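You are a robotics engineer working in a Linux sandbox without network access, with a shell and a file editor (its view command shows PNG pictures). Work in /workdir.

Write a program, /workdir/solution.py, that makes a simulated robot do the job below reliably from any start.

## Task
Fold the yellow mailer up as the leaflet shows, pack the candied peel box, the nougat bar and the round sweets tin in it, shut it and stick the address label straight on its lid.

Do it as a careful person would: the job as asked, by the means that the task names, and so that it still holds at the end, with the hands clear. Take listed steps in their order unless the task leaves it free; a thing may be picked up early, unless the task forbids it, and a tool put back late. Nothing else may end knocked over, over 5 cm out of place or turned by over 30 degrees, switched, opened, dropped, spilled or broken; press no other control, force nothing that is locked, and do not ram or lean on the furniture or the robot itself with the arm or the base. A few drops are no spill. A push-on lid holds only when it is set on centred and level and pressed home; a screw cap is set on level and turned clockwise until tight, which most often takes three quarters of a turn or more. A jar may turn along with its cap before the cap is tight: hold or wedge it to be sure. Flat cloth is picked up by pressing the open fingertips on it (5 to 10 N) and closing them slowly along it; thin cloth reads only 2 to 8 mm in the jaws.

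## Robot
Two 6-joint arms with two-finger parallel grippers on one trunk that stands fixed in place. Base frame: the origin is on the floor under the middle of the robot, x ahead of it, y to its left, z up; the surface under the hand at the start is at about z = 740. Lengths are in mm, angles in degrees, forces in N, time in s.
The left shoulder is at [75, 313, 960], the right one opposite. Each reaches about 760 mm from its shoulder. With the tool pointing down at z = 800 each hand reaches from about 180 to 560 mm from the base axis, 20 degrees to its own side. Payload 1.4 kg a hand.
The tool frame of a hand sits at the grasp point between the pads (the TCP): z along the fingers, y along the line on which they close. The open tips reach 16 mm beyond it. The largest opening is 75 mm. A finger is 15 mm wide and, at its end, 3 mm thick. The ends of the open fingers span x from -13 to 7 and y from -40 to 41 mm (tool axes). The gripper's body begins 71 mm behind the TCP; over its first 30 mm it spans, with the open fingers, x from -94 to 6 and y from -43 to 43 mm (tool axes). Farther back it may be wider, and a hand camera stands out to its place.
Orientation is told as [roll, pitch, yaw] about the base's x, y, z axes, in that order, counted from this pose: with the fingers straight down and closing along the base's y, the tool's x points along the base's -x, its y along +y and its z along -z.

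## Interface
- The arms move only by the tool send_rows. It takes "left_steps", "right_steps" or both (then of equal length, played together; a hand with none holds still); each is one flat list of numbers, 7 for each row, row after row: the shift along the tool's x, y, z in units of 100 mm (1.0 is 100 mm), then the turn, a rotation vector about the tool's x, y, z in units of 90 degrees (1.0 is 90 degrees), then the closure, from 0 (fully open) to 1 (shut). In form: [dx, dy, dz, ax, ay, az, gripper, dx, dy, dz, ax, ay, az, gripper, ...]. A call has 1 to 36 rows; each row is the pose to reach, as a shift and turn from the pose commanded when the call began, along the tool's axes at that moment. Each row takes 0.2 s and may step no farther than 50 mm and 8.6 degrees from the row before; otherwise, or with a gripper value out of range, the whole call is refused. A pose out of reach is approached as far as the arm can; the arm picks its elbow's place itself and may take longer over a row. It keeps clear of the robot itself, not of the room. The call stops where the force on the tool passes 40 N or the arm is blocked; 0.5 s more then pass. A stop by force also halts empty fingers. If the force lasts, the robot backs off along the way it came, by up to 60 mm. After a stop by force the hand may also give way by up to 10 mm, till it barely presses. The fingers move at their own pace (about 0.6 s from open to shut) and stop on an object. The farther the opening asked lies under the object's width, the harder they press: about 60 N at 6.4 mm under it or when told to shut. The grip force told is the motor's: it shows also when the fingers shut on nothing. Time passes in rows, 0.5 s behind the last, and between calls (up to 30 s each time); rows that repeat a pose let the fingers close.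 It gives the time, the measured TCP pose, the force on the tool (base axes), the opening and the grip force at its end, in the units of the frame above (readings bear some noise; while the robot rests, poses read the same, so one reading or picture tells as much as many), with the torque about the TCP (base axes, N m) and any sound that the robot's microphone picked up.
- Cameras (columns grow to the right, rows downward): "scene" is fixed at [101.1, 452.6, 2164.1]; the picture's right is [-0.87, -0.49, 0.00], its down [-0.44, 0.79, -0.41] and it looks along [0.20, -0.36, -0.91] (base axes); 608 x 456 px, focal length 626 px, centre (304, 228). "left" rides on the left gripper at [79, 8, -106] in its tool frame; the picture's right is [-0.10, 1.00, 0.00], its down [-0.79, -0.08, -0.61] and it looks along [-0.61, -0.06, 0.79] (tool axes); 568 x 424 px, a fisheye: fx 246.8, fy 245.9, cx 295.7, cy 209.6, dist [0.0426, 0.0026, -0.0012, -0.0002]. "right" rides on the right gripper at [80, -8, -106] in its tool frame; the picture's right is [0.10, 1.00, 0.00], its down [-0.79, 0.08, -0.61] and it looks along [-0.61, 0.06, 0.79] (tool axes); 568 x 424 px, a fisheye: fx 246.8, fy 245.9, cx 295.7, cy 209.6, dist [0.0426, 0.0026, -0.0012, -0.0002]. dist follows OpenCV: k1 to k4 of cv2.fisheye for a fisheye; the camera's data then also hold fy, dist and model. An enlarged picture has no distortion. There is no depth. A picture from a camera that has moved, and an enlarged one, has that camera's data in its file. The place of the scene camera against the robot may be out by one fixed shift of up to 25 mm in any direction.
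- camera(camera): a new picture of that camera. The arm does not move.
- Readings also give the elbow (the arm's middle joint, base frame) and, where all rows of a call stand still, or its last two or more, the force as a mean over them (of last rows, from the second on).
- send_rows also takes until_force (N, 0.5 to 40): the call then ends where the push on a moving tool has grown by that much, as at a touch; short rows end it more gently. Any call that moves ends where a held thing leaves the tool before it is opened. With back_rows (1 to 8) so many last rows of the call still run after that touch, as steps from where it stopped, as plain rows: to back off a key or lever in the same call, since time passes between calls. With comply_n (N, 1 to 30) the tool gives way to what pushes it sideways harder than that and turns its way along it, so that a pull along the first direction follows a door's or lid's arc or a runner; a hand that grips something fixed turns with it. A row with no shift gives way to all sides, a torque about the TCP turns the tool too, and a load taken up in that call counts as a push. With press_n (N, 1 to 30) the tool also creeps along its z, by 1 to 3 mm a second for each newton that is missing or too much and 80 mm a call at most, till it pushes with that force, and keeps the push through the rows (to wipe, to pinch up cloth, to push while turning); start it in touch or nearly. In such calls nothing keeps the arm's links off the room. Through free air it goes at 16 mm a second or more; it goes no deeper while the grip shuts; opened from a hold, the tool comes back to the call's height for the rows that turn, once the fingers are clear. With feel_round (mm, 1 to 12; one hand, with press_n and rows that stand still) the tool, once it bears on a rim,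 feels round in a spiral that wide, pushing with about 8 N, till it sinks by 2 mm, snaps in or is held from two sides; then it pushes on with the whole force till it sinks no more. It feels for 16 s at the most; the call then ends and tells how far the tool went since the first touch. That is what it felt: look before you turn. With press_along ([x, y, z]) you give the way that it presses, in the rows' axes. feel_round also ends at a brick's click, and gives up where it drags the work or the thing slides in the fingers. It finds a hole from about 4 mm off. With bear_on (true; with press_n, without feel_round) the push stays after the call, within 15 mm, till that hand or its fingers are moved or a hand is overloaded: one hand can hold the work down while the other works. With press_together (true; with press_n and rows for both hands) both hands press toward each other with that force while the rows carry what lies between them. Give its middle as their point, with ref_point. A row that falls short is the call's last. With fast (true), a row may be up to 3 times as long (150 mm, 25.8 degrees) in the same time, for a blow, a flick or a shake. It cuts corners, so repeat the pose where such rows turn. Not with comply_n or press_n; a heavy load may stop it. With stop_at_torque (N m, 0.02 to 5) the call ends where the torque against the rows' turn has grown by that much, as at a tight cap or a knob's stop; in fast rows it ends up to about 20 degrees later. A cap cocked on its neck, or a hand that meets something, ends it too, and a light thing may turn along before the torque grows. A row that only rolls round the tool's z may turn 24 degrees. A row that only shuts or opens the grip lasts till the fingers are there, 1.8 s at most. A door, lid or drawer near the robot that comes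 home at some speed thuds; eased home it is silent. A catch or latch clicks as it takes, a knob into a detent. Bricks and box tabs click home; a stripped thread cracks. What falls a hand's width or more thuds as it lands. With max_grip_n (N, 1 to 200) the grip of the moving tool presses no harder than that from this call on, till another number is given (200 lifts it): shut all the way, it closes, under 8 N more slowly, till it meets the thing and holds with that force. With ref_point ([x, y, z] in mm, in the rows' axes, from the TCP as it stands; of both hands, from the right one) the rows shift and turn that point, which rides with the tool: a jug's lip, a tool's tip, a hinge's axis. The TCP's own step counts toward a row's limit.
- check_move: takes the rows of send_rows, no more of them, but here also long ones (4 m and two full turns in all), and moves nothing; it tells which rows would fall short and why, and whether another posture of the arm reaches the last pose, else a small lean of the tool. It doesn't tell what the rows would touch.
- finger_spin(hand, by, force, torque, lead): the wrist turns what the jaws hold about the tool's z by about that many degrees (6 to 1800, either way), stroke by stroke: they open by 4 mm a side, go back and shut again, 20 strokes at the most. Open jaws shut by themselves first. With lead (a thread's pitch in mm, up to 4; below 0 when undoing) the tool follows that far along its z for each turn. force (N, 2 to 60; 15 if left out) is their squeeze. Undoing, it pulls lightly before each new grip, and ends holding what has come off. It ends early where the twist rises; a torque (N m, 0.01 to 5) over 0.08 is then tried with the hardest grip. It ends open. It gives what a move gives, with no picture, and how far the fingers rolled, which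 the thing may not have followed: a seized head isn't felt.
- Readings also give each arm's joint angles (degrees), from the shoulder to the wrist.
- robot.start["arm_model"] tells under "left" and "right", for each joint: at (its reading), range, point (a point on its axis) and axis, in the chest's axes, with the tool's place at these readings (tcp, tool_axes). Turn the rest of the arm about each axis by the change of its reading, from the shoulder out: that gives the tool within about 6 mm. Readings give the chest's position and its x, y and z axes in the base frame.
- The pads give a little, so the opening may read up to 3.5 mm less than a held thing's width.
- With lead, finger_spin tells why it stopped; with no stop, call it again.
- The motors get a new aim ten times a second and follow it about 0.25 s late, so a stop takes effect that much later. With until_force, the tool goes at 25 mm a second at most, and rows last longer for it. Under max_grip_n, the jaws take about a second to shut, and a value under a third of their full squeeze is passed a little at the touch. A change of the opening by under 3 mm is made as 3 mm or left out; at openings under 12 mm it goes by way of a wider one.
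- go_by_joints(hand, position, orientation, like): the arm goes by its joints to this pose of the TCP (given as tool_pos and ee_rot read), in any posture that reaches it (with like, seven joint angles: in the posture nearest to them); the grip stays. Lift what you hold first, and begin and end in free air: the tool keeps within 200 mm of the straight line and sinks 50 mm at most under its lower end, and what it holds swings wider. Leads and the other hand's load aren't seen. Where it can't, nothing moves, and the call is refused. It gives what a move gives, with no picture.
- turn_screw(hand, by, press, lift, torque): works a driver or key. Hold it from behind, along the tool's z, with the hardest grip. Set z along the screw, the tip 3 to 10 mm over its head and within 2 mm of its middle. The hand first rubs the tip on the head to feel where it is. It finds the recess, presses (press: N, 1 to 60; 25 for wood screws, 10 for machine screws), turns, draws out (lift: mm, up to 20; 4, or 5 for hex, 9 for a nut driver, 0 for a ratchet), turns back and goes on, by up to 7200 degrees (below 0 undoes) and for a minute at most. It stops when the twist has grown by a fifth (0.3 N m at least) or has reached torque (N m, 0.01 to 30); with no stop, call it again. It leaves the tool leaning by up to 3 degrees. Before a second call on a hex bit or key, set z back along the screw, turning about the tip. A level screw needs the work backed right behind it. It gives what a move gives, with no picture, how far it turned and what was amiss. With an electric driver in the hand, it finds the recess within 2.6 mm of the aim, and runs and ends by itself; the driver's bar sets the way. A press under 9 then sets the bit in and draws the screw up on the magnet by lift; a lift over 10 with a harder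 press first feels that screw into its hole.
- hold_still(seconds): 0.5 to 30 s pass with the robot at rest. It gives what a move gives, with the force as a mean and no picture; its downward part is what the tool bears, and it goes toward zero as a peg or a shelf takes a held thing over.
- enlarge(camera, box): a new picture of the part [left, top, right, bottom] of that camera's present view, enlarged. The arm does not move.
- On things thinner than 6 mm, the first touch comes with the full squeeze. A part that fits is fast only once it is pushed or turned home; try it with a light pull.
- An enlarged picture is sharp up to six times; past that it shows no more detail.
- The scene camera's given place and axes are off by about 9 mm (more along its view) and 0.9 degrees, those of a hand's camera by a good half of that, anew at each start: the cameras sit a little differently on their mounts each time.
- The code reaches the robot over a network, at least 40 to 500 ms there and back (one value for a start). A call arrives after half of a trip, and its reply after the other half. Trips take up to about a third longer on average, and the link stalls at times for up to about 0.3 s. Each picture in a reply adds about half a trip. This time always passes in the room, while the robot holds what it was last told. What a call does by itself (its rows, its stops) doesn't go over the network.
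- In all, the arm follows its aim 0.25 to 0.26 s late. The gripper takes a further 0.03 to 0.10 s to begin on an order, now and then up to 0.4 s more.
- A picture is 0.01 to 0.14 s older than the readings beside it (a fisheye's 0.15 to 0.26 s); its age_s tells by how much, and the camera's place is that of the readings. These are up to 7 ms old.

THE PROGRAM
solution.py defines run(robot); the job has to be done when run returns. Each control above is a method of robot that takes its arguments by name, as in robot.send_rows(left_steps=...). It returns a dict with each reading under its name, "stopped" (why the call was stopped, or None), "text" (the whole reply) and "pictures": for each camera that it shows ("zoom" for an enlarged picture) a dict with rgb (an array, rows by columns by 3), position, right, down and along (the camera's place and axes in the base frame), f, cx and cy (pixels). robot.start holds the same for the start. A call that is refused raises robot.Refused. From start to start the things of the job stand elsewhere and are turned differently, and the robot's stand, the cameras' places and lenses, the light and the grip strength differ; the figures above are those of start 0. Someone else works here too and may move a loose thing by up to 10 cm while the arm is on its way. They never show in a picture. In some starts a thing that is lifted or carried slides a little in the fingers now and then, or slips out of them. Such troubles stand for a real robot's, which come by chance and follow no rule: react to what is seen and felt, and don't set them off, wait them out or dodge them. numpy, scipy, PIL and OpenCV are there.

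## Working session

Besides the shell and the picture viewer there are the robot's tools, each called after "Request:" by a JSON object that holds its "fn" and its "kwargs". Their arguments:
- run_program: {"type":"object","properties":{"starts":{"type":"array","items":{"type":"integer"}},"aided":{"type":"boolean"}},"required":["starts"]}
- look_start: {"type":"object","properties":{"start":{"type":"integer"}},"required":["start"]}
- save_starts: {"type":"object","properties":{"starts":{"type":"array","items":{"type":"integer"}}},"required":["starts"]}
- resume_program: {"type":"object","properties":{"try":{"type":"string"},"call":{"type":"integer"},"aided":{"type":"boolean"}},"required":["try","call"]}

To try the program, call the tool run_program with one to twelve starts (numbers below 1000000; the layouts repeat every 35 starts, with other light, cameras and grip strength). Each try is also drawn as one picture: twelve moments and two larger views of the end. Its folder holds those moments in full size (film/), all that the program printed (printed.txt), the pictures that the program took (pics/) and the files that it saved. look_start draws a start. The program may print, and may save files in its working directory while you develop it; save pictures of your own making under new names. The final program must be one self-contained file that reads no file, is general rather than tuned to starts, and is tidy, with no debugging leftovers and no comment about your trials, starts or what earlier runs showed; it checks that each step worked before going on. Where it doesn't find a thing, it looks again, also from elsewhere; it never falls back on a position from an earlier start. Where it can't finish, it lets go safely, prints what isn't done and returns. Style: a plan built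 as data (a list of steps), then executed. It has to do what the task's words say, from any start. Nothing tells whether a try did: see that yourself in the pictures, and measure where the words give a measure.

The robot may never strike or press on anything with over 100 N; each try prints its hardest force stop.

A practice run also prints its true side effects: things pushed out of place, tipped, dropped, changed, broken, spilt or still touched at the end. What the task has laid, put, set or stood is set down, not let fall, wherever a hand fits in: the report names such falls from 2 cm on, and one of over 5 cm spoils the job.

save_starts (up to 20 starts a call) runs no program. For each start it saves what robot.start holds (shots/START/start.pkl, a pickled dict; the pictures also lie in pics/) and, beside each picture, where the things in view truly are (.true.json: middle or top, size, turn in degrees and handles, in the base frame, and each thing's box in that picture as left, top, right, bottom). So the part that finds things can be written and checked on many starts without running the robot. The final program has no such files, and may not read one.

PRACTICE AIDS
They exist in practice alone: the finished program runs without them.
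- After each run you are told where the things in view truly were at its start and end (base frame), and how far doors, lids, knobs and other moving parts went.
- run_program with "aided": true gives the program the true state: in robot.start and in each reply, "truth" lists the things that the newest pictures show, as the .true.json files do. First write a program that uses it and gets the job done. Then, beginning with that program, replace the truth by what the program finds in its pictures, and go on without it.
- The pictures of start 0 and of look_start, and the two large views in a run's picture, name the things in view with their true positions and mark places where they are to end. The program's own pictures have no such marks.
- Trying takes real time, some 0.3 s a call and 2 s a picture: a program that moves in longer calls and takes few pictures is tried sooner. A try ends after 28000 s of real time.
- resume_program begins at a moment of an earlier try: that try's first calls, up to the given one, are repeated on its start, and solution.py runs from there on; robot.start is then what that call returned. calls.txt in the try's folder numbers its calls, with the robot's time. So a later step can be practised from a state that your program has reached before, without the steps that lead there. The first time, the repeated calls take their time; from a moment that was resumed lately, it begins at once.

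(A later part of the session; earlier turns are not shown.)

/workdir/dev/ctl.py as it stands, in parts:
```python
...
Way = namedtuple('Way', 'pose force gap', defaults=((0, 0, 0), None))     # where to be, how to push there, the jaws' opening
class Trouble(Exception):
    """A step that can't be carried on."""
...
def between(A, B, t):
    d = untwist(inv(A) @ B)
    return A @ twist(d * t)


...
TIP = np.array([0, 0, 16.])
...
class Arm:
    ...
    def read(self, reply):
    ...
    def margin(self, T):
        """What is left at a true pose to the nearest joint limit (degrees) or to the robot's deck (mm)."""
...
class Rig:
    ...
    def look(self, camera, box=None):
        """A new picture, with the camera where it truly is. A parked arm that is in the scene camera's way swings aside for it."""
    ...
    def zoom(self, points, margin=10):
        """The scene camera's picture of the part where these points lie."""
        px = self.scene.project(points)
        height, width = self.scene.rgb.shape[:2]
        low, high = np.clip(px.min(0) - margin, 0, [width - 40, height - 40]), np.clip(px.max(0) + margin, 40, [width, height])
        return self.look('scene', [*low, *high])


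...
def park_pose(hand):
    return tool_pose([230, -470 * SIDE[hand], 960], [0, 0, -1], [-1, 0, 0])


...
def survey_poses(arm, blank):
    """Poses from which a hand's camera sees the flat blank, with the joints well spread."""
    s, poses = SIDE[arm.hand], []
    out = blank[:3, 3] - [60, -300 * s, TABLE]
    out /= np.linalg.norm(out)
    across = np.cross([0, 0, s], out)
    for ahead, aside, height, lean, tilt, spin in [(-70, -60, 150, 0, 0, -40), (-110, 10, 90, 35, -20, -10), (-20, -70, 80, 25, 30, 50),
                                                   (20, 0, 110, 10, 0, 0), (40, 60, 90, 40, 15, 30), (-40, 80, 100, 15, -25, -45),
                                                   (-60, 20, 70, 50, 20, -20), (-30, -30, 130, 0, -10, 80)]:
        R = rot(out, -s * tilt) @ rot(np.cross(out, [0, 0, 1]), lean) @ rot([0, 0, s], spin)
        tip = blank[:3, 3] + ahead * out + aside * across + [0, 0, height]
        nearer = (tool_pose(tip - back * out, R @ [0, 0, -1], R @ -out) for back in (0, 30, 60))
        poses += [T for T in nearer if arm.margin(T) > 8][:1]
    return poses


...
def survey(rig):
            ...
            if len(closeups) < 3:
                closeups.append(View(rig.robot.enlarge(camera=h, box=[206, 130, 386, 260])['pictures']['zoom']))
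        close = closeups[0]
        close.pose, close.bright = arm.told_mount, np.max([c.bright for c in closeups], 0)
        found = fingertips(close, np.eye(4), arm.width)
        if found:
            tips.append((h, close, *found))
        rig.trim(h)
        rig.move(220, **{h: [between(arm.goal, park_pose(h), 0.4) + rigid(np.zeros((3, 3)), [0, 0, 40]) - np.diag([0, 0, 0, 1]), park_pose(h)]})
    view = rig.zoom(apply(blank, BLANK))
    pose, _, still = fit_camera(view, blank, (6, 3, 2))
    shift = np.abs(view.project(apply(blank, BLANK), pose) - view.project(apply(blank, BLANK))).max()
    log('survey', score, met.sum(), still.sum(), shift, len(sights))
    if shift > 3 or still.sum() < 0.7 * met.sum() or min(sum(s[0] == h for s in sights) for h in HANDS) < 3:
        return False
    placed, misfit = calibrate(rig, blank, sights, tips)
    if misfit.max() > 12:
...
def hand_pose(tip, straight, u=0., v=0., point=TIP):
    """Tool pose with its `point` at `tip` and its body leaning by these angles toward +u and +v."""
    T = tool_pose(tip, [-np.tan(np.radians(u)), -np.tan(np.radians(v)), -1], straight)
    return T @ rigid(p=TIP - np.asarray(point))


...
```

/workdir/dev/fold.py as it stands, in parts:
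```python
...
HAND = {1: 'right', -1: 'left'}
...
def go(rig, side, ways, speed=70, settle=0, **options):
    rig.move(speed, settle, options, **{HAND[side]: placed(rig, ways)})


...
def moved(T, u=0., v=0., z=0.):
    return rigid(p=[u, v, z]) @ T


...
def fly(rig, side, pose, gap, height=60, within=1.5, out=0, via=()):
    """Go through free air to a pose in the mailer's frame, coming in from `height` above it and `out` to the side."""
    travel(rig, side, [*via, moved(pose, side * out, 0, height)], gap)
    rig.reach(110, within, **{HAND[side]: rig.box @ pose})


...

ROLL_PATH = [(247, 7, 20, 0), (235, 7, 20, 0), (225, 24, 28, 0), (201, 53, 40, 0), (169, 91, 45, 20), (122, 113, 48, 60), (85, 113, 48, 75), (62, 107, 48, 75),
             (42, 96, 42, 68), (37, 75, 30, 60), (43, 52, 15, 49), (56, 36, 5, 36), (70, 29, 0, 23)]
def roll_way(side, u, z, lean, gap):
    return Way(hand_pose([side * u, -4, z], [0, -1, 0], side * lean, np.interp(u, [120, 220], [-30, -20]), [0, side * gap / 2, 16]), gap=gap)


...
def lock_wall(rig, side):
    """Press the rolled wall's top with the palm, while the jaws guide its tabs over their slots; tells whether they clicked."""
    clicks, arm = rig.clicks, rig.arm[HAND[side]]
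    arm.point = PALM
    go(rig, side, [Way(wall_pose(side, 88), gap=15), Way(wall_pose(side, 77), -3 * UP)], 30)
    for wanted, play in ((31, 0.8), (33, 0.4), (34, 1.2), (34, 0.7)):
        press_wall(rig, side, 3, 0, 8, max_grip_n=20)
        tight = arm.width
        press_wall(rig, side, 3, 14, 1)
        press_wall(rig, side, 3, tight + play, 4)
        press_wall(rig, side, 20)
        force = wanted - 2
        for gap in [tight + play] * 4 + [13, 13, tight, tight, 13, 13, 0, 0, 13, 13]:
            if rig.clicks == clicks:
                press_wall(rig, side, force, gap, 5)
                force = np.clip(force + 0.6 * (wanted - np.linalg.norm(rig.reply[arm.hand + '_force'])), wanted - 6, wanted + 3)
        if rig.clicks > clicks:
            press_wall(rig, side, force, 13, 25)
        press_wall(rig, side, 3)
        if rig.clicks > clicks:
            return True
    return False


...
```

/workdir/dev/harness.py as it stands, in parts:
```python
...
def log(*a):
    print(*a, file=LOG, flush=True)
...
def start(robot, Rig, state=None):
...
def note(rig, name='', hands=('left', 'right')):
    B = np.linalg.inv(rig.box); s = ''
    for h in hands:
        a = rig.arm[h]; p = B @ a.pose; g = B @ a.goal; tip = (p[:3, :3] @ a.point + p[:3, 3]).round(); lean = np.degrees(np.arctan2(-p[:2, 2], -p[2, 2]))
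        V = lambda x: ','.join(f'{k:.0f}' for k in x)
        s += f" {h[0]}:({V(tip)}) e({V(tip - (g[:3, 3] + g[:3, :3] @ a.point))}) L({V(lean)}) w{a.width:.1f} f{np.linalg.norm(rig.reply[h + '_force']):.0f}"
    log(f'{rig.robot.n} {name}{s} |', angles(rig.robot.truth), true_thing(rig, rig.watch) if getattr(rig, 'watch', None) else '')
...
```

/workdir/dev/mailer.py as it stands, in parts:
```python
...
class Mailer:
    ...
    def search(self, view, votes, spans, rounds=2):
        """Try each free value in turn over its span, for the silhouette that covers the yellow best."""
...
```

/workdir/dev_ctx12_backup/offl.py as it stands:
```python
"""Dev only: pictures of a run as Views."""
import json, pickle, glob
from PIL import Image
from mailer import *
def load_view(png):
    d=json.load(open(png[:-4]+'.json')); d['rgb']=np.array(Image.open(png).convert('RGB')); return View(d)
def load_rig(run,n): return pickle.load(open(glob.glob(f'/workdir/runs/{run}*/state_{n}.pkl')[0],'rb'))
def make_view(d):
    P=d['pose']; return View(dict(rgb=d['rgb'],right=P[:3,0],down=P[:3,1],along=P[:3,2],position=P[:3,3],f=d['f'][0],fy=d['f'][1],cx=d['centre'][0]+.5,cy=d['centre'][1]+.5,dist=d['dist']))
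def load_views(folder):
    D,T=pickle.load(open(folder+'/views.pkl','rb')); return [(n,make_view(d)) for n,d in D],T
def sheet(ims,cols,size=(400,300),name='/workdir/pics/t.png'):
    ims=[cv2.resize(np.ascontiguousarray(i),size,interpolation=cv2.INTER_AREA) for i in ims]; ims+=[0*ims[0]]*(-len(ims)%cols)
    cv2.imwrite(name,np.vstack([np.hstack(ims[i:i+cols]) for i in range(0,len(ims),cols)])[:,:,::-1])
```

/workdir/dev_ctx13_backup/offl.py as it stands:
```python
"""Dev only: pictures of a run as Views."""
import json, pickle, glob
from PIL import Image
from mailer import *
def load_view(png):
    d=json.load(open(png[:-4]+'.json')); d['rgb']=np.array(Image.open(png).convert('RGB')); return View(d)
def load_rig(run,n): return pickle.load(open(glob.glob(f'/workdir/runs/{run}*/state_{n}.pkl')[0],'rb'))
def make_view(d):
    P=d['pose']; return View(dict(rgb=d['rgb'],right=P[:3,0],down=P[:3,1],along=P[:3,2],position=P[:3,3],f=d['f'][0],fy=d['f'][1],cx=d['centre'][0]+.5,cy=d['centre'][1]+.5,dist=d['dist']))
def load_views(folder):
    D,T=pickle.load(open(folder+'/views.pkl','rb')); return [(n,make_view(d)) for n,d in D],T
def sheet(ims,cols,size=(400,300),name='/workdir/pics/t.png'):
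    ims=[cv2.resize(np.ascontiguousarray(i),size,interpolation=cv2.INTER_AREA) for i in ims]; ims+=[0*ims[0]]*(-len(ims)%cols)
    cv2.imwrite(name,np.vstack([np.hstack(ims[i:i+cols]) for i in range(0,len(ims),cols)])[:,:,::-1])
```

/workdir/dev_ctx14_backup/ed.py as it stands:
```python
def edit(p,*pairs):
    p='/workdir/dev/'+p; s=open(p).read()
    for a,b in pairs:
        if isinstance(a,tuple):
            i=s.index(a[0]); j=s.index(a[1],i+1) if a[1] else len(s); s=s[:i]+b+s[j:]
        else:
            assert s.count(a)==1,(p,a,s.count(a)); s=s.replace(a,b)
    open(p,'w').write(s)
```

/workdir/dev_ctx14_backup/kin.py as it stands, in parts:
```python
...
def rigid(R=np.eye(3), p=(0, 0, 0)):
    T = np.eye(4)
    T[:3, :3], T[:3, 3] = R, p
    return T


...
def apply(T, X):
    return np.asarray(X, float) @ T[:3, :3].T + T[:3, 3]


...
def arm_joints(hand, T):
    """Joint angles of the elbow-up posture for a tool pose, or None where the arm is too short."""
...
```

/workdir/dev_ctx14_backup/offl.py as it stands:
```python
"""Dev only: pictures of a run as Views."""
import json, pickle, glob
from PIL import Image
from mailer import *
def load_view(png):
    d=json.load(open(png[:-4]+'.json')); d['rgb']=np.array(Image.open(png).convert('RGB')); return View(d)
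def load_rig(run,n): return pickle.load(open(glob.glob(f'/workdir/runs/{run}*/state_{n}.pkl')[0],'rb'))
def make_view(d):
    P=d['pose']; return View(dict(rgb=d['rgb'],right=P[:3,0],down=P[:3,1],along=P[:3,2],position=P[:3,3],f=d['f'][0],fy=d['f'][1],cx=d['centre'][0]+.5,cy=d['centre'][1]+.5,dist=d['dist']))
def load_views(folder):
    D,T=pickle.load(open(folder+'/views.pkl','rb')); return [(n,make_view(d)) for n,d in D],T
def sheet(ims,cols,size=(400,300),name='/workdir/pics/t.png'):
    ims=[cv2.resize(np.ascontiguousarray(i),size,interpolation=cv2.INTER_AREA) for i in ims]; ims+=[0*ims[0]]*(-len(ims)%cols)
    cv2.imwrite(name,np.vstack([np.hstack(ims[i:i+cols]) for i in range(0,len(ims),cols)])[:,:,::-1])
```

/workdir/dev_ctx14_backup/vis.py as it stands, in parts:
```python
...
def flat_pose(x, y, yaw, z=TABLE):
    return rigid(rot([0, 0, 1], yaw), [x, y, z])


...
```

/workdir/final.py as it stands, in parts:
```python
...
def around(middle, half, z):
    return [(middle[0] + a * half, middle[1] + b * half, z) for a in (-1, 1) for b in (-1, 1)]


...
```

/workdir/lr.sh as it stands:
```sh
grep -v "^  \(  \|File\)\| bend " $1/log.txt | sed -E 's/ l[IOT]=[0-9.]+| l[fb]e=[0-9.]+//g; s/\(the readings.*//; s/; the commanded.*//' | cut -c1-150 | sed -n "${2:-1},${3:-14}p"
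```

```bash
cd /workdir; python3 - <<'E'
import sys; sys.path.insert(0,'/workdir/dev')
from ed import edit
edit('fold.py',("(225, 24, 28, 0), (201, 53, 40, 0), (169, 91, 45, 20), (122, 113, 48, 60), (85, 113, 48, 75)","(220, 20, 28, 0), (192, 43, 42, 0), (161, 76, 46, 20), (120, 104, 48, 60), (85, 112, 48, 75)"))
E
python3 - <<'E'
import sys; sys.path.insert(0,'/workdir/dev')
from steps import *
from offl import *
rig=load_rig('073_start54',re.search(r'== 0 .*call (\d+)',open('runs/073_start54/log.txt').read())[1])
a=rig.arm['left']; print(a.offset, rig.box[:3,3])
off=a.offset; a.offset=0*off
P=survey_poses(a,flat_pose(382,-4,-62))
for A,B in zip(P,P[1:]+[park_pose('left')]):
    print(apply(A,TIP).round(),arm_joints('left',A).round(),[round(a.margin(between(A,B,t))) for t in np.linspace(0,1,7)])
E
sed -n '10,20p' runs/073_start54/calls.txt | tr '\n' ';'
```

```text
[ 2.8 -1.2  0.3 -1.6  1.5  1. ] [373.8 -17.6 740. ]
[372.  88. 890.] [31. 34. 78. 69. 90. 28.] [19, 22, 28, 36, 47, 55, 45]
[416.  61. 820.] [ 51.  30. 114.  11. 120. -56.] [45, 54, 54, 46, 39, 33, 29]
[397. -18. 850.] [43. 46. 65. 59. 90. -0.] [29, 37, 46, 54, 63, 59, 53]
[370. -75. 830.] [ 61.  32. 106.   5. 112. -26.] [53, 59, 61, 55, 53, 53, 55]
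[298. -35. 840.] [ 39.  29. 104.  32.  65.  48.] [55, 47, 23, 3, -2, -2, 12]
[325.  23. 810.] [ 55.  14. 147. -31. 112.  12.] [12, 17, 26, 38, 51, 39, 21]
[381.  38. 870.] [ 41.  35.  78.  67.  80. -83.] [21, 25, 26, 23, 20, 16, 14]
10 16.1 s send_rows;11 16.2 s camera;12 16.4 s enlarge;13 19.7 s send_rows;14 19.8 s camera;15 24.5 s send_rows;16 24.6 s camera;17 27.9 s send_rows;18 28.7 s send_rows;19 28.8 s camera;20 33.5 s send_rows;
```

Request:
{"fn": "resume_program", "kwargs": {"try": "073_start49", "call": 287, "aided": true}}

```text
start 49: the program ran to its end; ended at 786 s after 98 calls; force stops 1, the hardest at 146 N; side effects: none; picture: runs/077_start49/film.png
truly, at the start (base frame, mm): yellow mailer middle [435.0, -54.0, 741.0], turned -87.0 degrees; candied peel box middle [536.0, 330.0, 757.0], turned -19.0 degrees; yellow mailer inside top [439.0, -54.0, 743.0], turned -87.0 degrees; nougat bar middle [556.0, 408.0, 757.0], turned -12.0 degrees; round sweets tin middle [516.0, 253.0, 757.0], turned -15.0 degrees; address label middle [438.0, -421.0, 815.0], turned -90.0 degrees; label feeder middle [481.0, -421.0, 777.0], turned -90.0 degrees; yellow mailer right inner wall middle [446.0, -258.0, 741.0], turned to 0.0 degrees (shut 90.0, open 0.0); yellow mailer right wall top middle [444.0, -219.0, 741.0], turned to 0.0 degrees (shut 90.0, open 0.0); yellow mailer right front ear middle [352.0, -168.0, 741.0], turned to -0.0 degrees (shut 90.0, open 0.0); yellow mailer right outer wall middle [442.0, -179.0, 741.0], turned to -0.0 degrees (shut 90.0, open 0.0); order board middle [536.0, 330.0, 744.0], turned -15.0 degrees; yellow mailer right back ear middle [530.0, -158.0, 741.0], turned to 0.0 degrees (shut 90.0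, open 0.0); blue t-shirt middle [741.0, -400.0, 776.0], its own corners (two of the hem, then the upper outer ends) [[662.0, -405.0, 745.0], [734.0, -397.0, 745.0], [790.0, -499.0, 745.0], [686.0, -323.0, 745.0]], the middle of its top edge [825.0, -423.0, 749.0], 20% lying open; t-shirt basket middle [738.0, -410.0, 775.0], turned -90.0 degrees
truly, at the end (base frame, mm): yellow mailer middle [417.0, 19.0, 741.0], turned -90.0 degrees; candied peel box middle [536.0, 330.0, 757.0], turned -19.0 degrees; yellow mailer inside top [421.0, 19.0, 743.0], turned -90.0 degrees; nougat bar middle [556.0, 408.0, 757.0], turned -12.0 degrees; round sweets tin middle [516.0, 253.0, 757.0], turned -15.0 degrees; address label middle [438.0, -421.0, 815.0], turned -90.0 degrees; label feeder middle [481.0, -421.0, 777.0], turned -90.0 degrees; order board middle [536.0, 330.0, 744.0], turned -15.0 degrees; yellow mailer right wall top middle [417.0, -115.0, 802.0], turned to 38.2 degrees (shut 90.0, open 0.0); yellow mailer left lid wing middle [466.0, 123.0, 866.0], turned to 1.0 degrees (shut 90.0, open 0.0); yellow mailer left wall top middle [417.0, 105.0, 814.0], turned to 91.3 degrees (shut 90.0, open 0.0); yellow mailer left front ear middle [386.0, 105.0, 777.0], turned to 89.5 degrees (shut 90.0, open 0.0)
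truly, parts that move: yellow mailer right inner wall turns from 90 (shut) to 0 (open) degrees: 0 at the start, 0 to 132.2 on the way, 76.9 at the end; yellow mailer right wall top turns from 90 (shut) to 0 (open) degrees: 0 at the start, -8.8 to 66.9 on the way, 38.2 at the end; yellow mailer right front ear turns from 90 (shut) to 0 (open) degrees: -0 at the start, -0 to 103.2 on the way, 86.4 at the end; yellow mailer right outer wall turns from 90 (shut) to 0 (open) degrees: -0 at the start, -0 to 90.4 on the way, 51.6 at the end; yellow mailer right back ear turns from 90 (shut) to 0 (open) degrees: 0 at the start, 0 to 101.8 on the way, 89.3 at the end; yellow mailer left outer wall turns from 90 (shut) to 0 (open) degrees: 90.3 at the start, 89.6 to 90.4 on the way, 89.6 at the end; yellow mailer left inner wall turns from 90 (shut) to 0 (open) degrees: 94.4 at the start, 88 to 94.4 on the way, 88.1 at the end; yellow mailer left front ear turns from 90 (shut) to 0 (open) degrees: 90 at the start, 89.5 to 90 on the way, 89.5 at the end
stopped 16 Trouble('the tabs of a side wall did not click into the base')
```

```bash
cd /workdir; sh lr.sh runs/077_start49 1 16
```

```text
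291 roll r:(138,-4,83) e(-2,0,1) L(49,-30) w60.1 f3 | box=405,14,-90,t0 rI=54 rO=54 rT=9.0 rfe=92 
292 roll r:(86,-5,83) e(-1,-1,4) L(49,-30) w74.8 f3 | box=405,14,-90,t0 rI=50 rO=84 rT=7.5 rfe=92 
293 roll r:(68,4,66) e(5,8,6) L(30,-32) w59.6 f5 | box=406,15,-89,t0 rI=88 rO=87 rT=12 rbe=94 rfe=92 
294 roll r:(64,28,71) e(-10,32,37) L(11,-35) w42.6 f22 | box=416,21,-85,t4 rI=126 rO=80 rT=-8.8 rbe=95 rfe=96 
295 roll r:(60,33,73) e(-22,37,44) L(9,-35) w41.6 f25 | box=420,23,-84,t5 rI=126 rO=81 rT=-8.3 rbe=95 rfe=96 
297 press 3 0 0.0 r:(64,-1,119) e(-21,40,42) L(9,-36) w37.1 f23 | box=429,29,-79,t1 rI=125 rO=85 rT=-2.4 rbe=99 rfe=101 
298 press 3 14 0.0 r:(64,-1,119) e(-20,40,42) L(8,-36) w36.3 f21 | box=429,29,-79,t1 rI=126 rO=85 rbe=97 rfe=99 
299 press 3 37.9 0.0 r:(64,0,116) e(-20,41,39) L(8,-37) w38.2 f19 | box=430,31,-78,t0 rI=122 rO=85 rT=4.0 rbe=93 rfe=94 
   !300 send_rows stopped in row 5 (right hand): the force on the tool passed its limit at 146 N 
302 press 20 None 0.0 r:(71,-32,78) e(-14,9,1) L(3,-29) w38.5 f12 | box=423,23,-84,t1 rI=132 rO=90 rT=31 rbe=90 rfe=90 
303 press 29 37.9 0.0 r:(72,-34,74) e(-12,7,-3) L(3,-29) w38.5 f26 | box=423,23,-84,t1 rI=132 rO=90 rT=31 rbe=90 rfe=90 
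304 press 32 37.9 0.0 r:(71,-34,73) e(-14,7,-4) L(3,-29) w38.4 f28 | box=423,23,-84,t1 rI=131 rO=90 rT=32 rbe=90 rfe=90 
305 press 34 37.9 0.0 r:(71,-35,73) e(-14,6,-4) L(3,-29) w38.2 f29 | box=422,23,-84,t1 rI=130 rO=90 rT=33 rbe=90 rfe=90 
306 press 34 37.9 0.0 r:(71,-34,72) e(-14,7,-5) L(3,-29) w38.2 f29 | box=422,23,-84,t1 rI=130 rO=90 rT=33 rbe=90 rfe=90 
307 press 34 13 0.0 r:(69,-36,72) e(-16,5,-5) L(4,-28) w28.7 f31 | box=422,23,-84,t1 rI=126 rO=90 rT=38 rbe=91 rfe=91 
308 press 34 13 0.0 r:(69,-36,72) e(-16,5,-5) L(4,-28) w28.7 f32 | box=422,23,-84,t1 rI=126 rO=90 rT=38 rbe=91 rfe=91 
```

```bash
cd /workdir; cat > solution.py <<'E'
import sys; sys.path.insert(0,'/workdir/dev')
from steps import *
from harness import start, snap
import offl
def run(robot):
    rig=start(robot,Rig,('073_start49',287)); side=1
    arm = rig.arm[HAND[side]]; arm.point = TIP
    ways = [roll_way(side, *p) for p in ROLL_PATH]
    fly(rig, side, ways[0].pose, 0, 70, 1.5)
    ims=[]
    for part in (ways[1:8], ways[8:9], ways[9:10], ways[10:11]):
        go(rig, side, part, 60, 1); note(rig, 'roll'); log(arm.q, rig.reply['right_force'], rig.reply['left_force'], rig.arm['left'].q)
        ims.append(rig.zoom(around(rig.box[:2,3]-[40,0],170,850)).rgb)
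    ims+=[rig.look('right').rgb,rig.look('left').rgb]
    offl.sheet(ims,3,(480,360))
E
```

```text
(no output)
```

Request:
{"fn": "resume_program", "kwargs": {"try": "073_start49", "call": 287, "aided": true}}

```text
start 49: the program ran to its end; ended at 614 s after 14 calls; force stops 0; side effects: parcel right inner is still touched; parcel left side is still touched; parcel left inner is still touched; parcel lid is still touched; parcel left roll is still touched; picture: runs/078_start49/film.png
truly, at the start (base frame, mm): yellow mailer middle [435.0, -54.0, 741.0], turned -87.0 degrees; candied peel box middle [536.0, 330.0, 757.0], turned -19.0 degrees; yellow mailer inside top [439.0, -54.0, 743.0], turned -87.0 degrees; nougat bar middle [556.0, 408.0, 757.0], turned -12.0 degrees; round sweets tin middle [516.0, 253.0, 757.0], turned -15.0 degrees; address label middle [438.0, -421.0, 815.0], turned -90.0 degrees; label feeder middle [481.0, -421.0, 777.0], turned -90.0 degrees; yellow mailer right inner wall middle [446.0, -258.0, 741.0], turned to 0.0 degrees (shut 90.0, open 0.0); yellow mailer right wall top middle [444.0, -219.0, 741.0], turned to 0.0 degrees (shut 90.0, open 0.0); yellow mailer right front ear middle [352.0, -168.0, 741.0], turned to -0.0 degrees (shut 90.0, open 0.0); yellow mailer right outer wall middle [442.0, -179.0, 741.0], turned to -0.0 degrees (shut 90.0, open 0.0); order board middle [536.0, 330.0, 744.0], turned -15.0 degrees; yellow mailer right back ear middle [530.0, -158.0, 741.0], turned to 0.0 degrees (shut 90.0, open 0.0); blue t-shirt middle [741.0, -400.0, 776.0], its own corners (two of the hem, then the upper outer ends) [[662.0, -405.0, 745.0], [734.0, -397.0, 745.0], [790.0, -499.0,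 745.0], [686.0, -323.0, 745.0]], the middle of its top edge [825.0, -423.0, 749.0], 20% lying open; t-shirt basket middle [738.0, -410.0, 775.0], turned -90.0 degrees
truly, at the end (base frame, mm): yellow mailer middle [411.0, 18.0, 742.0], turned -86.0 degrees; candied peel box middle [536.0, 330.0, 757.0], turned -19.0 degrees; yellow mailer inside top [415.0, 18.0, 744.0], turned -86.0 degrees; nougat bar middle [556.0, 408.0, 757.0], turned -12.0 degrees; round sweets tin middle [516.0, 253.0, 757.0], turned -15.0 degrees; address label middle [438.0, -421.0, 815.0], turned -90.0 degrees; yellow mailer right inner wall middle [416.0, -53.0, 812.0], turned to 106.8 degrees (shut 90.0, open 0.0); yellow mailer left outer wall middle [405.0, 106.0, 778.0], turned to 90.3 degrees (shut 90.0, open 0.0); yellow mailer left inner wall middle [405.0, 100.0, 779.0], turned to 94.0 degrees (shut 90.0, open 0.0); yellow mailer right wall top middle [418.0, -88.0, 817.0], turned to 10.3 degrees (shut 90.0, open 0.0); yellow mailer left front ear middle [374.0, 101.0, 777.0], turned to 90.0 degrees (shut 90.0, open 0.0); yellow mailer right outer wall middle [418.0, -79.0, 779.0], turned to 75.9 degrees (shut 90.0, open 0.0); yellow mailer left back ear middle [437.0, 105.0, 778.0], turned to 90.0 degrees (shut 90.0, open 0.0); yellow mailer right back ear middle [448.0, -64.0, 779.0], turned to 91.2 degrees (shut 90.0, open 0.0); yellow mailer left wall top middle [405.0, 103.0, 815.0], turned to 86.4 degrees (shut 90.0, open 0.0); yellow mailer right front ear middle [386.0, -68.0, 779.0], turned to 91.2 degrees (shut 90.0, open 0.0)
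truly, parts that move: yellow mailer right inner wall turns from 90 (shut) to 0 (open) degrees: 0 at the start, 0 to 106.8 on the way, 106.8 at the end; yellow mailer right wall top turns from 90 (shut) to 0 (open) degrees: 0 at the start, 0 to 12.3 on the way, 10.3 at the end; yellow mailer right front ear turns from 90 (shut) to 0 (open) degrees: -0 at the start, -0 to 92.5 on the way, 91.2 at the end; yellow mailer right outer wall turns from 90 (shut) to 0 (open) degrees: -0 at the start, -0 to 90.4 on the way, 75.9 at the end; yellow mailer right back ear turns from 90 (shut) to 0 (open) degrees: 0 at the start, 0 to 93.7 on the way, 91.2 at the end; yellow mailer left outer wall turns from 90 (shut) to 0 (open) degrees: 90.3 at the start, 90.3 to 90.3 on the way, 90.3 at the end; yellow mailer left inner wall turns from 90 (shut) to 0 (open) degrees: 94.4 at the start, 94 to 94.4 on the way, 94 at the end; yellow mailer left front ear turns from 90 (shut) to 0 (open) degrees: 90 at the start, 89.9 to 90 on the way, 90 at the end
```

```bash
cd /workdir; sh lr.sh runs/078_start49 1 16
```

```text
292 roll l:(-82,-47,76) e(3,1,-1) L(4,-27) w9.5 f21 r:(88,-6,81) e(1,-2,2) L(48,-29) w75.0 f3 | box=405,14,-90,t0 rI=54 rO=83 rT=8.2 rbe=94 rfe=92 
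[ 15.4  23.2 133.7 -19.7  54.1  37.5] [-2.5, -1.3, 1.8] [-2.7, 2.0, 20.6] [ 34.8  33.5 116.4  10.5 105.9  33.7]
294 roll l:(-82,-47,76) e(3,1,-1) L(4,-27) w9.5 f21 r:(67,-4,76) e(-0,0,3) L(43,-30) w68.0 f1 | box=405,14,-90,t0 rI=62 rO=90 rT=11 rbe=94 rfe=92 
[ 21.6  22.7 132.5 -19.3  63.8  39.9] [-0.6, -0.6, -0.5] [-1.9, 1.8, 20.6] [ 34.8  33.5 116.4  10.5 105.9  33.7]
296 roll l:(-82,-47,75) e(3,1,-2) L(4,-27) w9.4 f21 r:(68,5,67) e(5,9,7) L(30,-32) w58.7 f6 | box=406,15,-89,t0 rI=86 rO=87 rT=12 rbe=94 rfe=92 
[ 27.3  21.6 129.5 -13.   79.7  39. ] [-0.9, -5.4, 2.1] [-2.4, 1.9, 20.4] [ 34.8  33.5 116.4  10.6 106.1  34.4]
298 roll l:(-82,-47,75) e(3,1,-2) L(5,-27) w9.5 f23 r:(74,19,65) e(7,23,19) L(15,-35) w47.7 f12 | box=411,18,-86,t0 rI=107 rO=76 rT=10 rbe=92 rfe=92 
[ 32.4  22.8 123.4  -4.4  96.   40.6] [-2.2, -9.9, 6.1] [-2.7, 1.9, 22.7] [ 34.6  33.6 116.3  11.  106.5  36.5]
```

View /workdir/pics/t.png

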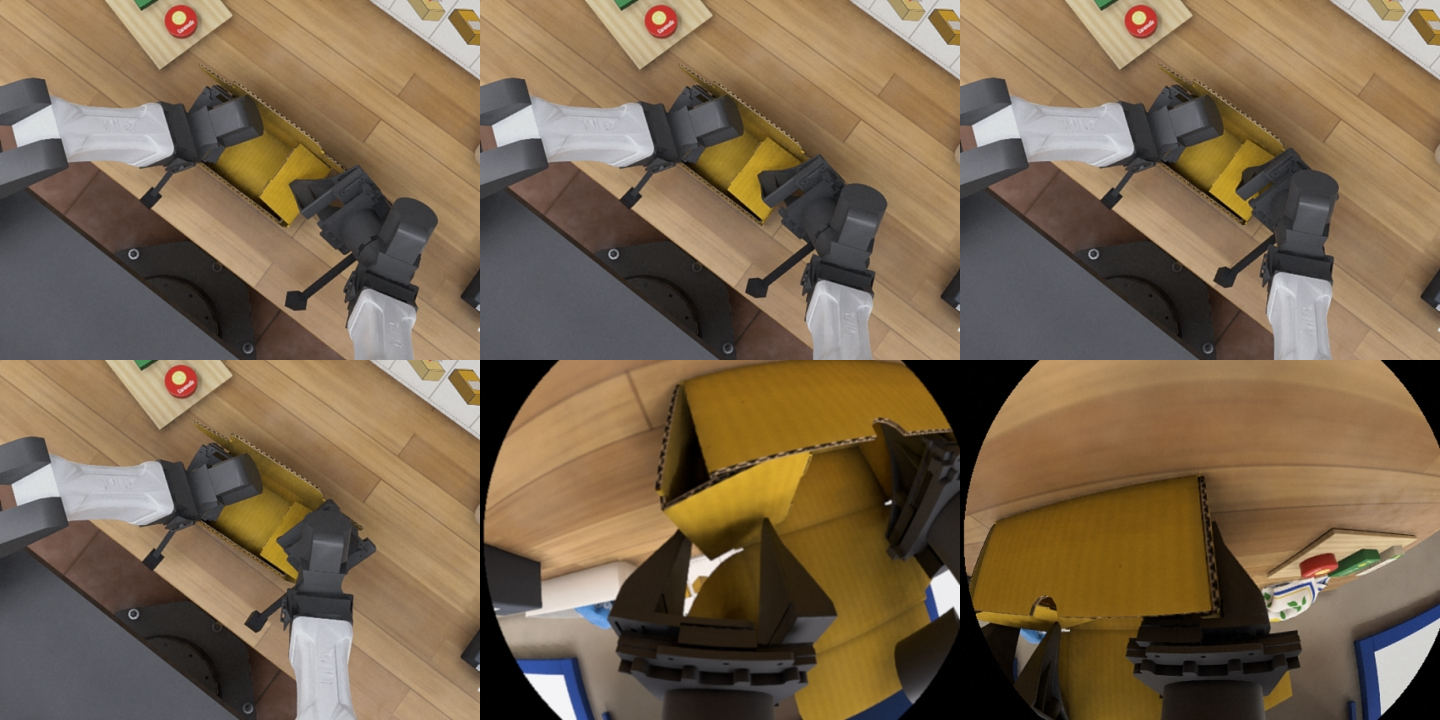

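```bash
cd /workdir; for f in runs/07[123]*/log.txt; do grep "^== 13 " $f | grep -o "B=[0-9]*\|lid=[-0-9.]*" | tr '\n' ' '; echo -n ";"; done; echo; cat > /tmp/r1.py <<'E'
import sys; sys.path.insert(0,'/workdir/dev')
from steps import *
from offl import *
rig=load_rig('073_start49',287)
for a in rig.arm.values(): a.offset=0*a.offset
def way(side,u,z,lean,gap,v0,l0):
    return hand_pose([side * u, np.interp(u,[90,160],[v0,-4]), z], [0, -1, 0], side * lean, np.interp(u, [120, 220], [l0, -20]), [0, side * gap / 2, 16])
for v0,l0 in ((-4,-30),(-14,-30),(-12,-35)):
    print(v0,l0)
    for p in ROLL_PATH[5:]:
        T=way(1,*p,v0,l0); b=apply(T,[(-90,55,-64),(-90,-55,-64)]); b=b[np.argmin(b[:,0])]
        e=apply(T,[(7,p[3]/2,16),(7,p[3]/2,-60)]); t=np.clip((74-e[0,2])/(e[1,2]-e[0,2]),0,1)
        print('  ',p,'rail',b.round(),'edge v',round((e[0]+t*(e[1]-e[0]))[1]),[round(rig.arm[HAND[s]].margin(flat_pose(x,y,-90)@way(s,*p,v0,l0))) for s,x,y in ((1,392,10),(1,392,110),(-1,388,-90),(-1,388,0),(-1,388,130))])
E
python3 /tmp/r1.py
```

```text
;;;;;;;;;;;B=88 ;B=88 ;;B=88 ;B=88 ;B=88 ;B=88 ;B=88 ;B=88 ;B=88 ;B=88 ;;B=88 ;;B=88 ;B=87 lid=8.0 ;B=88 ;B=88 ;B=88 ;B=88 ;
-4 -30
   (120, 104, 48, 60) rail [183.  51. 194.] edge v -11 [22, 26, 24, 22, 34]
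   (85, 112, 48, 75) rail [153.  51. 197.] edge v -11 [23, 29, 26, 22, 30]
   (62, 107, 48, 75) rail [130.  51. 192.] edge v -11 [23, 32, 28, 22, 27]
   (42, 96, 42, 68) rail [ 99.  47. 191.] edge v -10 [24, 36, 32, 23, 22]
   (37, 75, 30, 60) rail [ 71.  41. 184.] edge v -11 [27, 42, 38, 25, 19]
   (43, 52, 15, 49) rail [ 43.  36. 170.] edge v -25 [33, 52, 47, 31, 18]
   (56, 36, 5, 36) rail [ 29.  34. 153.] edge v -34 [38, 59, 53, 35, 19]
   (70, 29, 0, 23) rail [ 26.  34. 143.] edge v -38 [40, 61, 56, 37, 20]
-14 -30
   (120, 104, 48, 60) rail [183.  45. 194.] edge v -16 [21, 25, 22, 20, 33]
   (85, 112, 48, 75) rail [153.  41. 197.] edge v -21 [20, 27, 24, 19, 28]
   (62, 107, 48, 75) rail [130.  41. 192.] edge v -21 [21, 29, 26, 19, 24]
   (42, 96, 42, 68) rail [ 99.  37. 191.] edge v -20 [22, 34, 30, 20, 20]
   (37, 75, 30, 60) rail [ 71.  31. 184.] edge v -21 [25, 40, 36, 23, 16]
   (43, 52, 15, 49) rail [ 43.  26. 170.] edge v -35 [31, 50, 45, 29, 16]
   (56, 36, 5, 36) rail [ 29.  24. 153.] edge v -44 [36, 50, 46, 33, 17]
   (70, 29, 0, 23) rail [ 26.  24. 143.] edge v -48 [38, 51, 47, 35, 17]
-12 -35
   (120, 104, 48, 60) rail [185.  39. 197.] edge v -15 [17, 21, 19, 16, 28]
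   (85, 112, 48, 75) rail [156.  36. 199.] edge v -18 [16, 24, 21, 15, 23]
   (62, 107, 48, 75) rail [133.  36. 194.] edge v -18 [17, 27, 23, 16, 20]
   (42, 96, 42, 68) rail [102.  31. 194.] edge v -18 [18, 31, 27, 17, 15]
   (37, 75, 30, 60) rail [ 73.  23. 187.] edge v -19 [21, 37, 33, 19, 12]
   (43, 52, 15, 49) rail [ 44.  18. 173.] edge v -36 [27, 46, 41, 25, 11]
   (56, 36, 5, 36) rail [ 29.  16. 156.] edge v -47 [32, 48, 45, 29, 12]
   (70, 29, 0, 23) rail [ 26.  16. 146.] edge v -52 [34, 50, 46, 31, 12]
```

```bash
cd /workdir; python3 - <<'E'
import sys; sys.path.insert(0,'/workdir/dev')
from ed import edit
edit('fold.py',(("ROLL_PATH = ","PALM = "),'''# The way round a side wall: the inner fingertip's u, v and z, the hand's lean and the jaws' opening.
ROLL_PATH = [(247, -4, 7, 20, 0), (235, -4, 7, 20, 0), (220, -4, 20, 28, 0), (192, -4, 43, 42, 0), (161, -6, 76, 46, 20),
             (120, -11, 104, 48, 60), (85, -15, 112, 48, 75), (62, -16, 107, 48, 75), (46, -16, 96, 42, 73), (39, -16, 75, 30, 65),
             (44, -12, 52, 15, 54), (56, -6, 36, 5, 39), (70, -4, 29, 0, 23)]


def roll_way(side, u, v, z, lean, gap):
    return Way(hand_pose([side * u, v, z], [0, -1, 0], side * lean, np.interp(u, [120, 220], [-30, -20]), [0, side * gap / 2, 16]), gap=gap)


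def roll_side(rig, side):
    """Raise a side wall, roll its inner wall over the ears and pinch the tabs toward their slots."""
    arm = rig.arm[HAND[side]]
    arm.point = TIP
    ways = [roll_way(side, *p) for p in ROLL_PATH]
    fly(rig, side, ways[0].pose, 0, 70, 1.5)
    steps = np.diff(np.array(ROLL_PATH)[:, :3], axis=0) * [side, 0, 1]
    ways = [way._replace(force=1.2 * d / np.linalg.norm(d)) for way, d in zip(ways[1:], steps)]
    for part in (ways[:5], ways[5:7]):
        go(rig, side, part, 60, 1); note(rig, 'roll', [arm.hand])
    for nearer in (0, 9, 16):       # where the hand catches on the lid's edge, it goes back and passes farther from it
        for last, shift in ((9, nearer), (10, nearer / 2), (12, 0)):
            first = {9: 6, 10: 9, 12: 10}[last]
            go(rig, side, [way._replace(pose=moved(way.pose, 0, -shift)) for way in ways[first:last]], 60, 1); note(rig, 'roll', [arm.hand])
            if np.linalg.norm(arm.lag) > 21:
                go(rig, side, [Way(way.pose, gap=way.gap) for way in ways[last - 1:5:-1]], 60)
                break
        else:
            return
    raise Trouble('a side wall does not roll over')


'''),
("""        tight = arm.width
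""","""        tight = arm.width
        if tight > 20 or np.linalg.norm(arm.lag) > 25:
            return False
"""))
edit('ctl.py',("""        poses += [T for T in nearer if arm.margin(T) > 8][:1]
    return poses
""","""        poses += [T for T in nearer if min(arm.margin(between(poses[-1], T, t)) for t in (0.25, 0.5, 0.75, 1)) > 8][:1]
    return poses[1:]
"""),("s, poses = SIDE[arm.hand], []","s, poses = SIDE[arm.hand], [park_pose(arm.hand)]"),
("""[between(arm.goal, park_pose(h), 0.4) + rigid(np.zeros((3, 3)), [0, 0, 40]) - np.diag([0, 0, 0, 1]), park_pose(h)]""","""[rigid(p=[0, 0, 40]) @ between(arm.goal, park_pose(h), 0.4), park_pose(h)]"""))
edit('fold.py',("""        for last, shift in ((9, nearer), (10, nearer / 2), (12, 0)):
            first = {9: 6, 10: 9, 12: 10}[last]
""","""        for first, last, shift in ((6, 9, nearer), (9, 10, nearer / 2), (10, 12, 0)):
"""))
E
python3 /tmp/s1.py | head -2; seq 0 19 | xargs -P 8 -n 1 python3 dev/dryall.py 2 17 2>&1 | cut -c1-100 | grep "\["; grep -B3 "passed its limit" runs/073_start{40,51}/log.txt -h | cut -c1-110
```

```text
[(8, 8), (7, 6), (8, 7), (8, 8), (5, 5), (6, 8), (6, 6), (8, 8), (8, 8), (8, 8), (8, 8), (6, 6), (7, 6), (6, 7), (8, 8), (6, 6), (6, 6), (6, 6), (7, 7), (6, 6)]
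[(5, 4), (5, 5), (4, 5), (5, 6), (6, 6), (6, 5), (4, 8), (8, 8), (8, 4)]
6 EXC Trouble('the tabs of a side wall did not click into the base') ['lock_first_side:104']
5 EXC Trouble('the tabs of a side wall did not click into the base') ['lock_first_side:104']
1 EXC Trouble('the tabs of a side wall did not click into the base') ['lock_first_side:104']
7 EXC Trouble('the tabs of a side wall did not click into the base') ['lock_first_side:104']
0 EXC Trouble('the tabs of a side wall did not click into the base') ['lock_first_side:104']
2 EXC Trouble('the tabs of a side wall did not click into the base') ['lock_first_side:104']
3 EXC Trouble('the tabs of a side wall did not click into the base') ['lock_first_side:104']
4 EXC Trouble('the tabs of a side wall did not click into the base') ['lock_first_side:104']
13 EXC Trouble('the tabs of a side wall did not click into the base') ['lock_first_side:104']
14 EXC Trouble('the tabs of a side wall did not click into the base') ['lock_first_side:104']
10 EXC Trouble('the tabs of a side wall did not click into the base') ['lock_first_side:104']
11 EXC Trouble('the tabs of a side wall did not click into the base') ['lock_first_side:104']
15 EXC Trouble('the tabs of a side wall did not click into the base') ['lock_first_side:104']
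12 EXC Trouble('the tabs of a side wall did not click into the base') ['lock_first_side:104']
9 EXC Trouble('the tabs of a side wall did not click into the base') ['lock_first_side:104']
8 EXC Trouble('the tabs of a side wall did not click into the base') ['lock_first_side:104']
18 EXC Trouble('the tabs of a side wall did not click into the base') ['lock_first_side:104']
16 EXC Trouble('the tabs of a side wall did not click into the base') ['lock_first_side:104']
19 EXC Trouble('the tabs of a side wall did not click into the base') ['lock_first_side:104']
17 EXC Trouble('the tabs of a side wall did not click into the base') ['lock_first_side:104']
152 down l:(-48,-81,7) e(-3,-2,5) L(1,-2) w74.1 f19 | box=348,43,-92,t0 lI=22 
153 shut l:(-48,-52,9) e(-3,4,6) L(1,-3) w64.6 f25 | box=348,43,-92,t0 lI=22 
155 top 45 l:(-48,-57,15) e(-3,-1,12) L(1,45) w64.6 f23 | F=46 box=348,43,-92,t0 lI=22 
   !156 send_rows stopped in row 1 (left hand): the force on the tool passed its limit at 40 N (the readings a
--
103 down r:(47,-81,6) e(2,-2,4) L(-1,-2) w74.5 f18 | box=346,0,-90,t0 rI=22 
104 shut r:(46,-55,7) e(1,1,4) L(-1,-3) w66.2 f24 | box=344,0,-90,t0 rI=22 
106 top 40 r:(51,-58,8) e(6,-2,5) L(-3,40) w65.9 f23 | F=41 box=344,0,-90,t0 rI=22 
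   !107 send_rows stopped in row 1 (right hand): the force on the tool passed its limit at 40 N (the readings 
```

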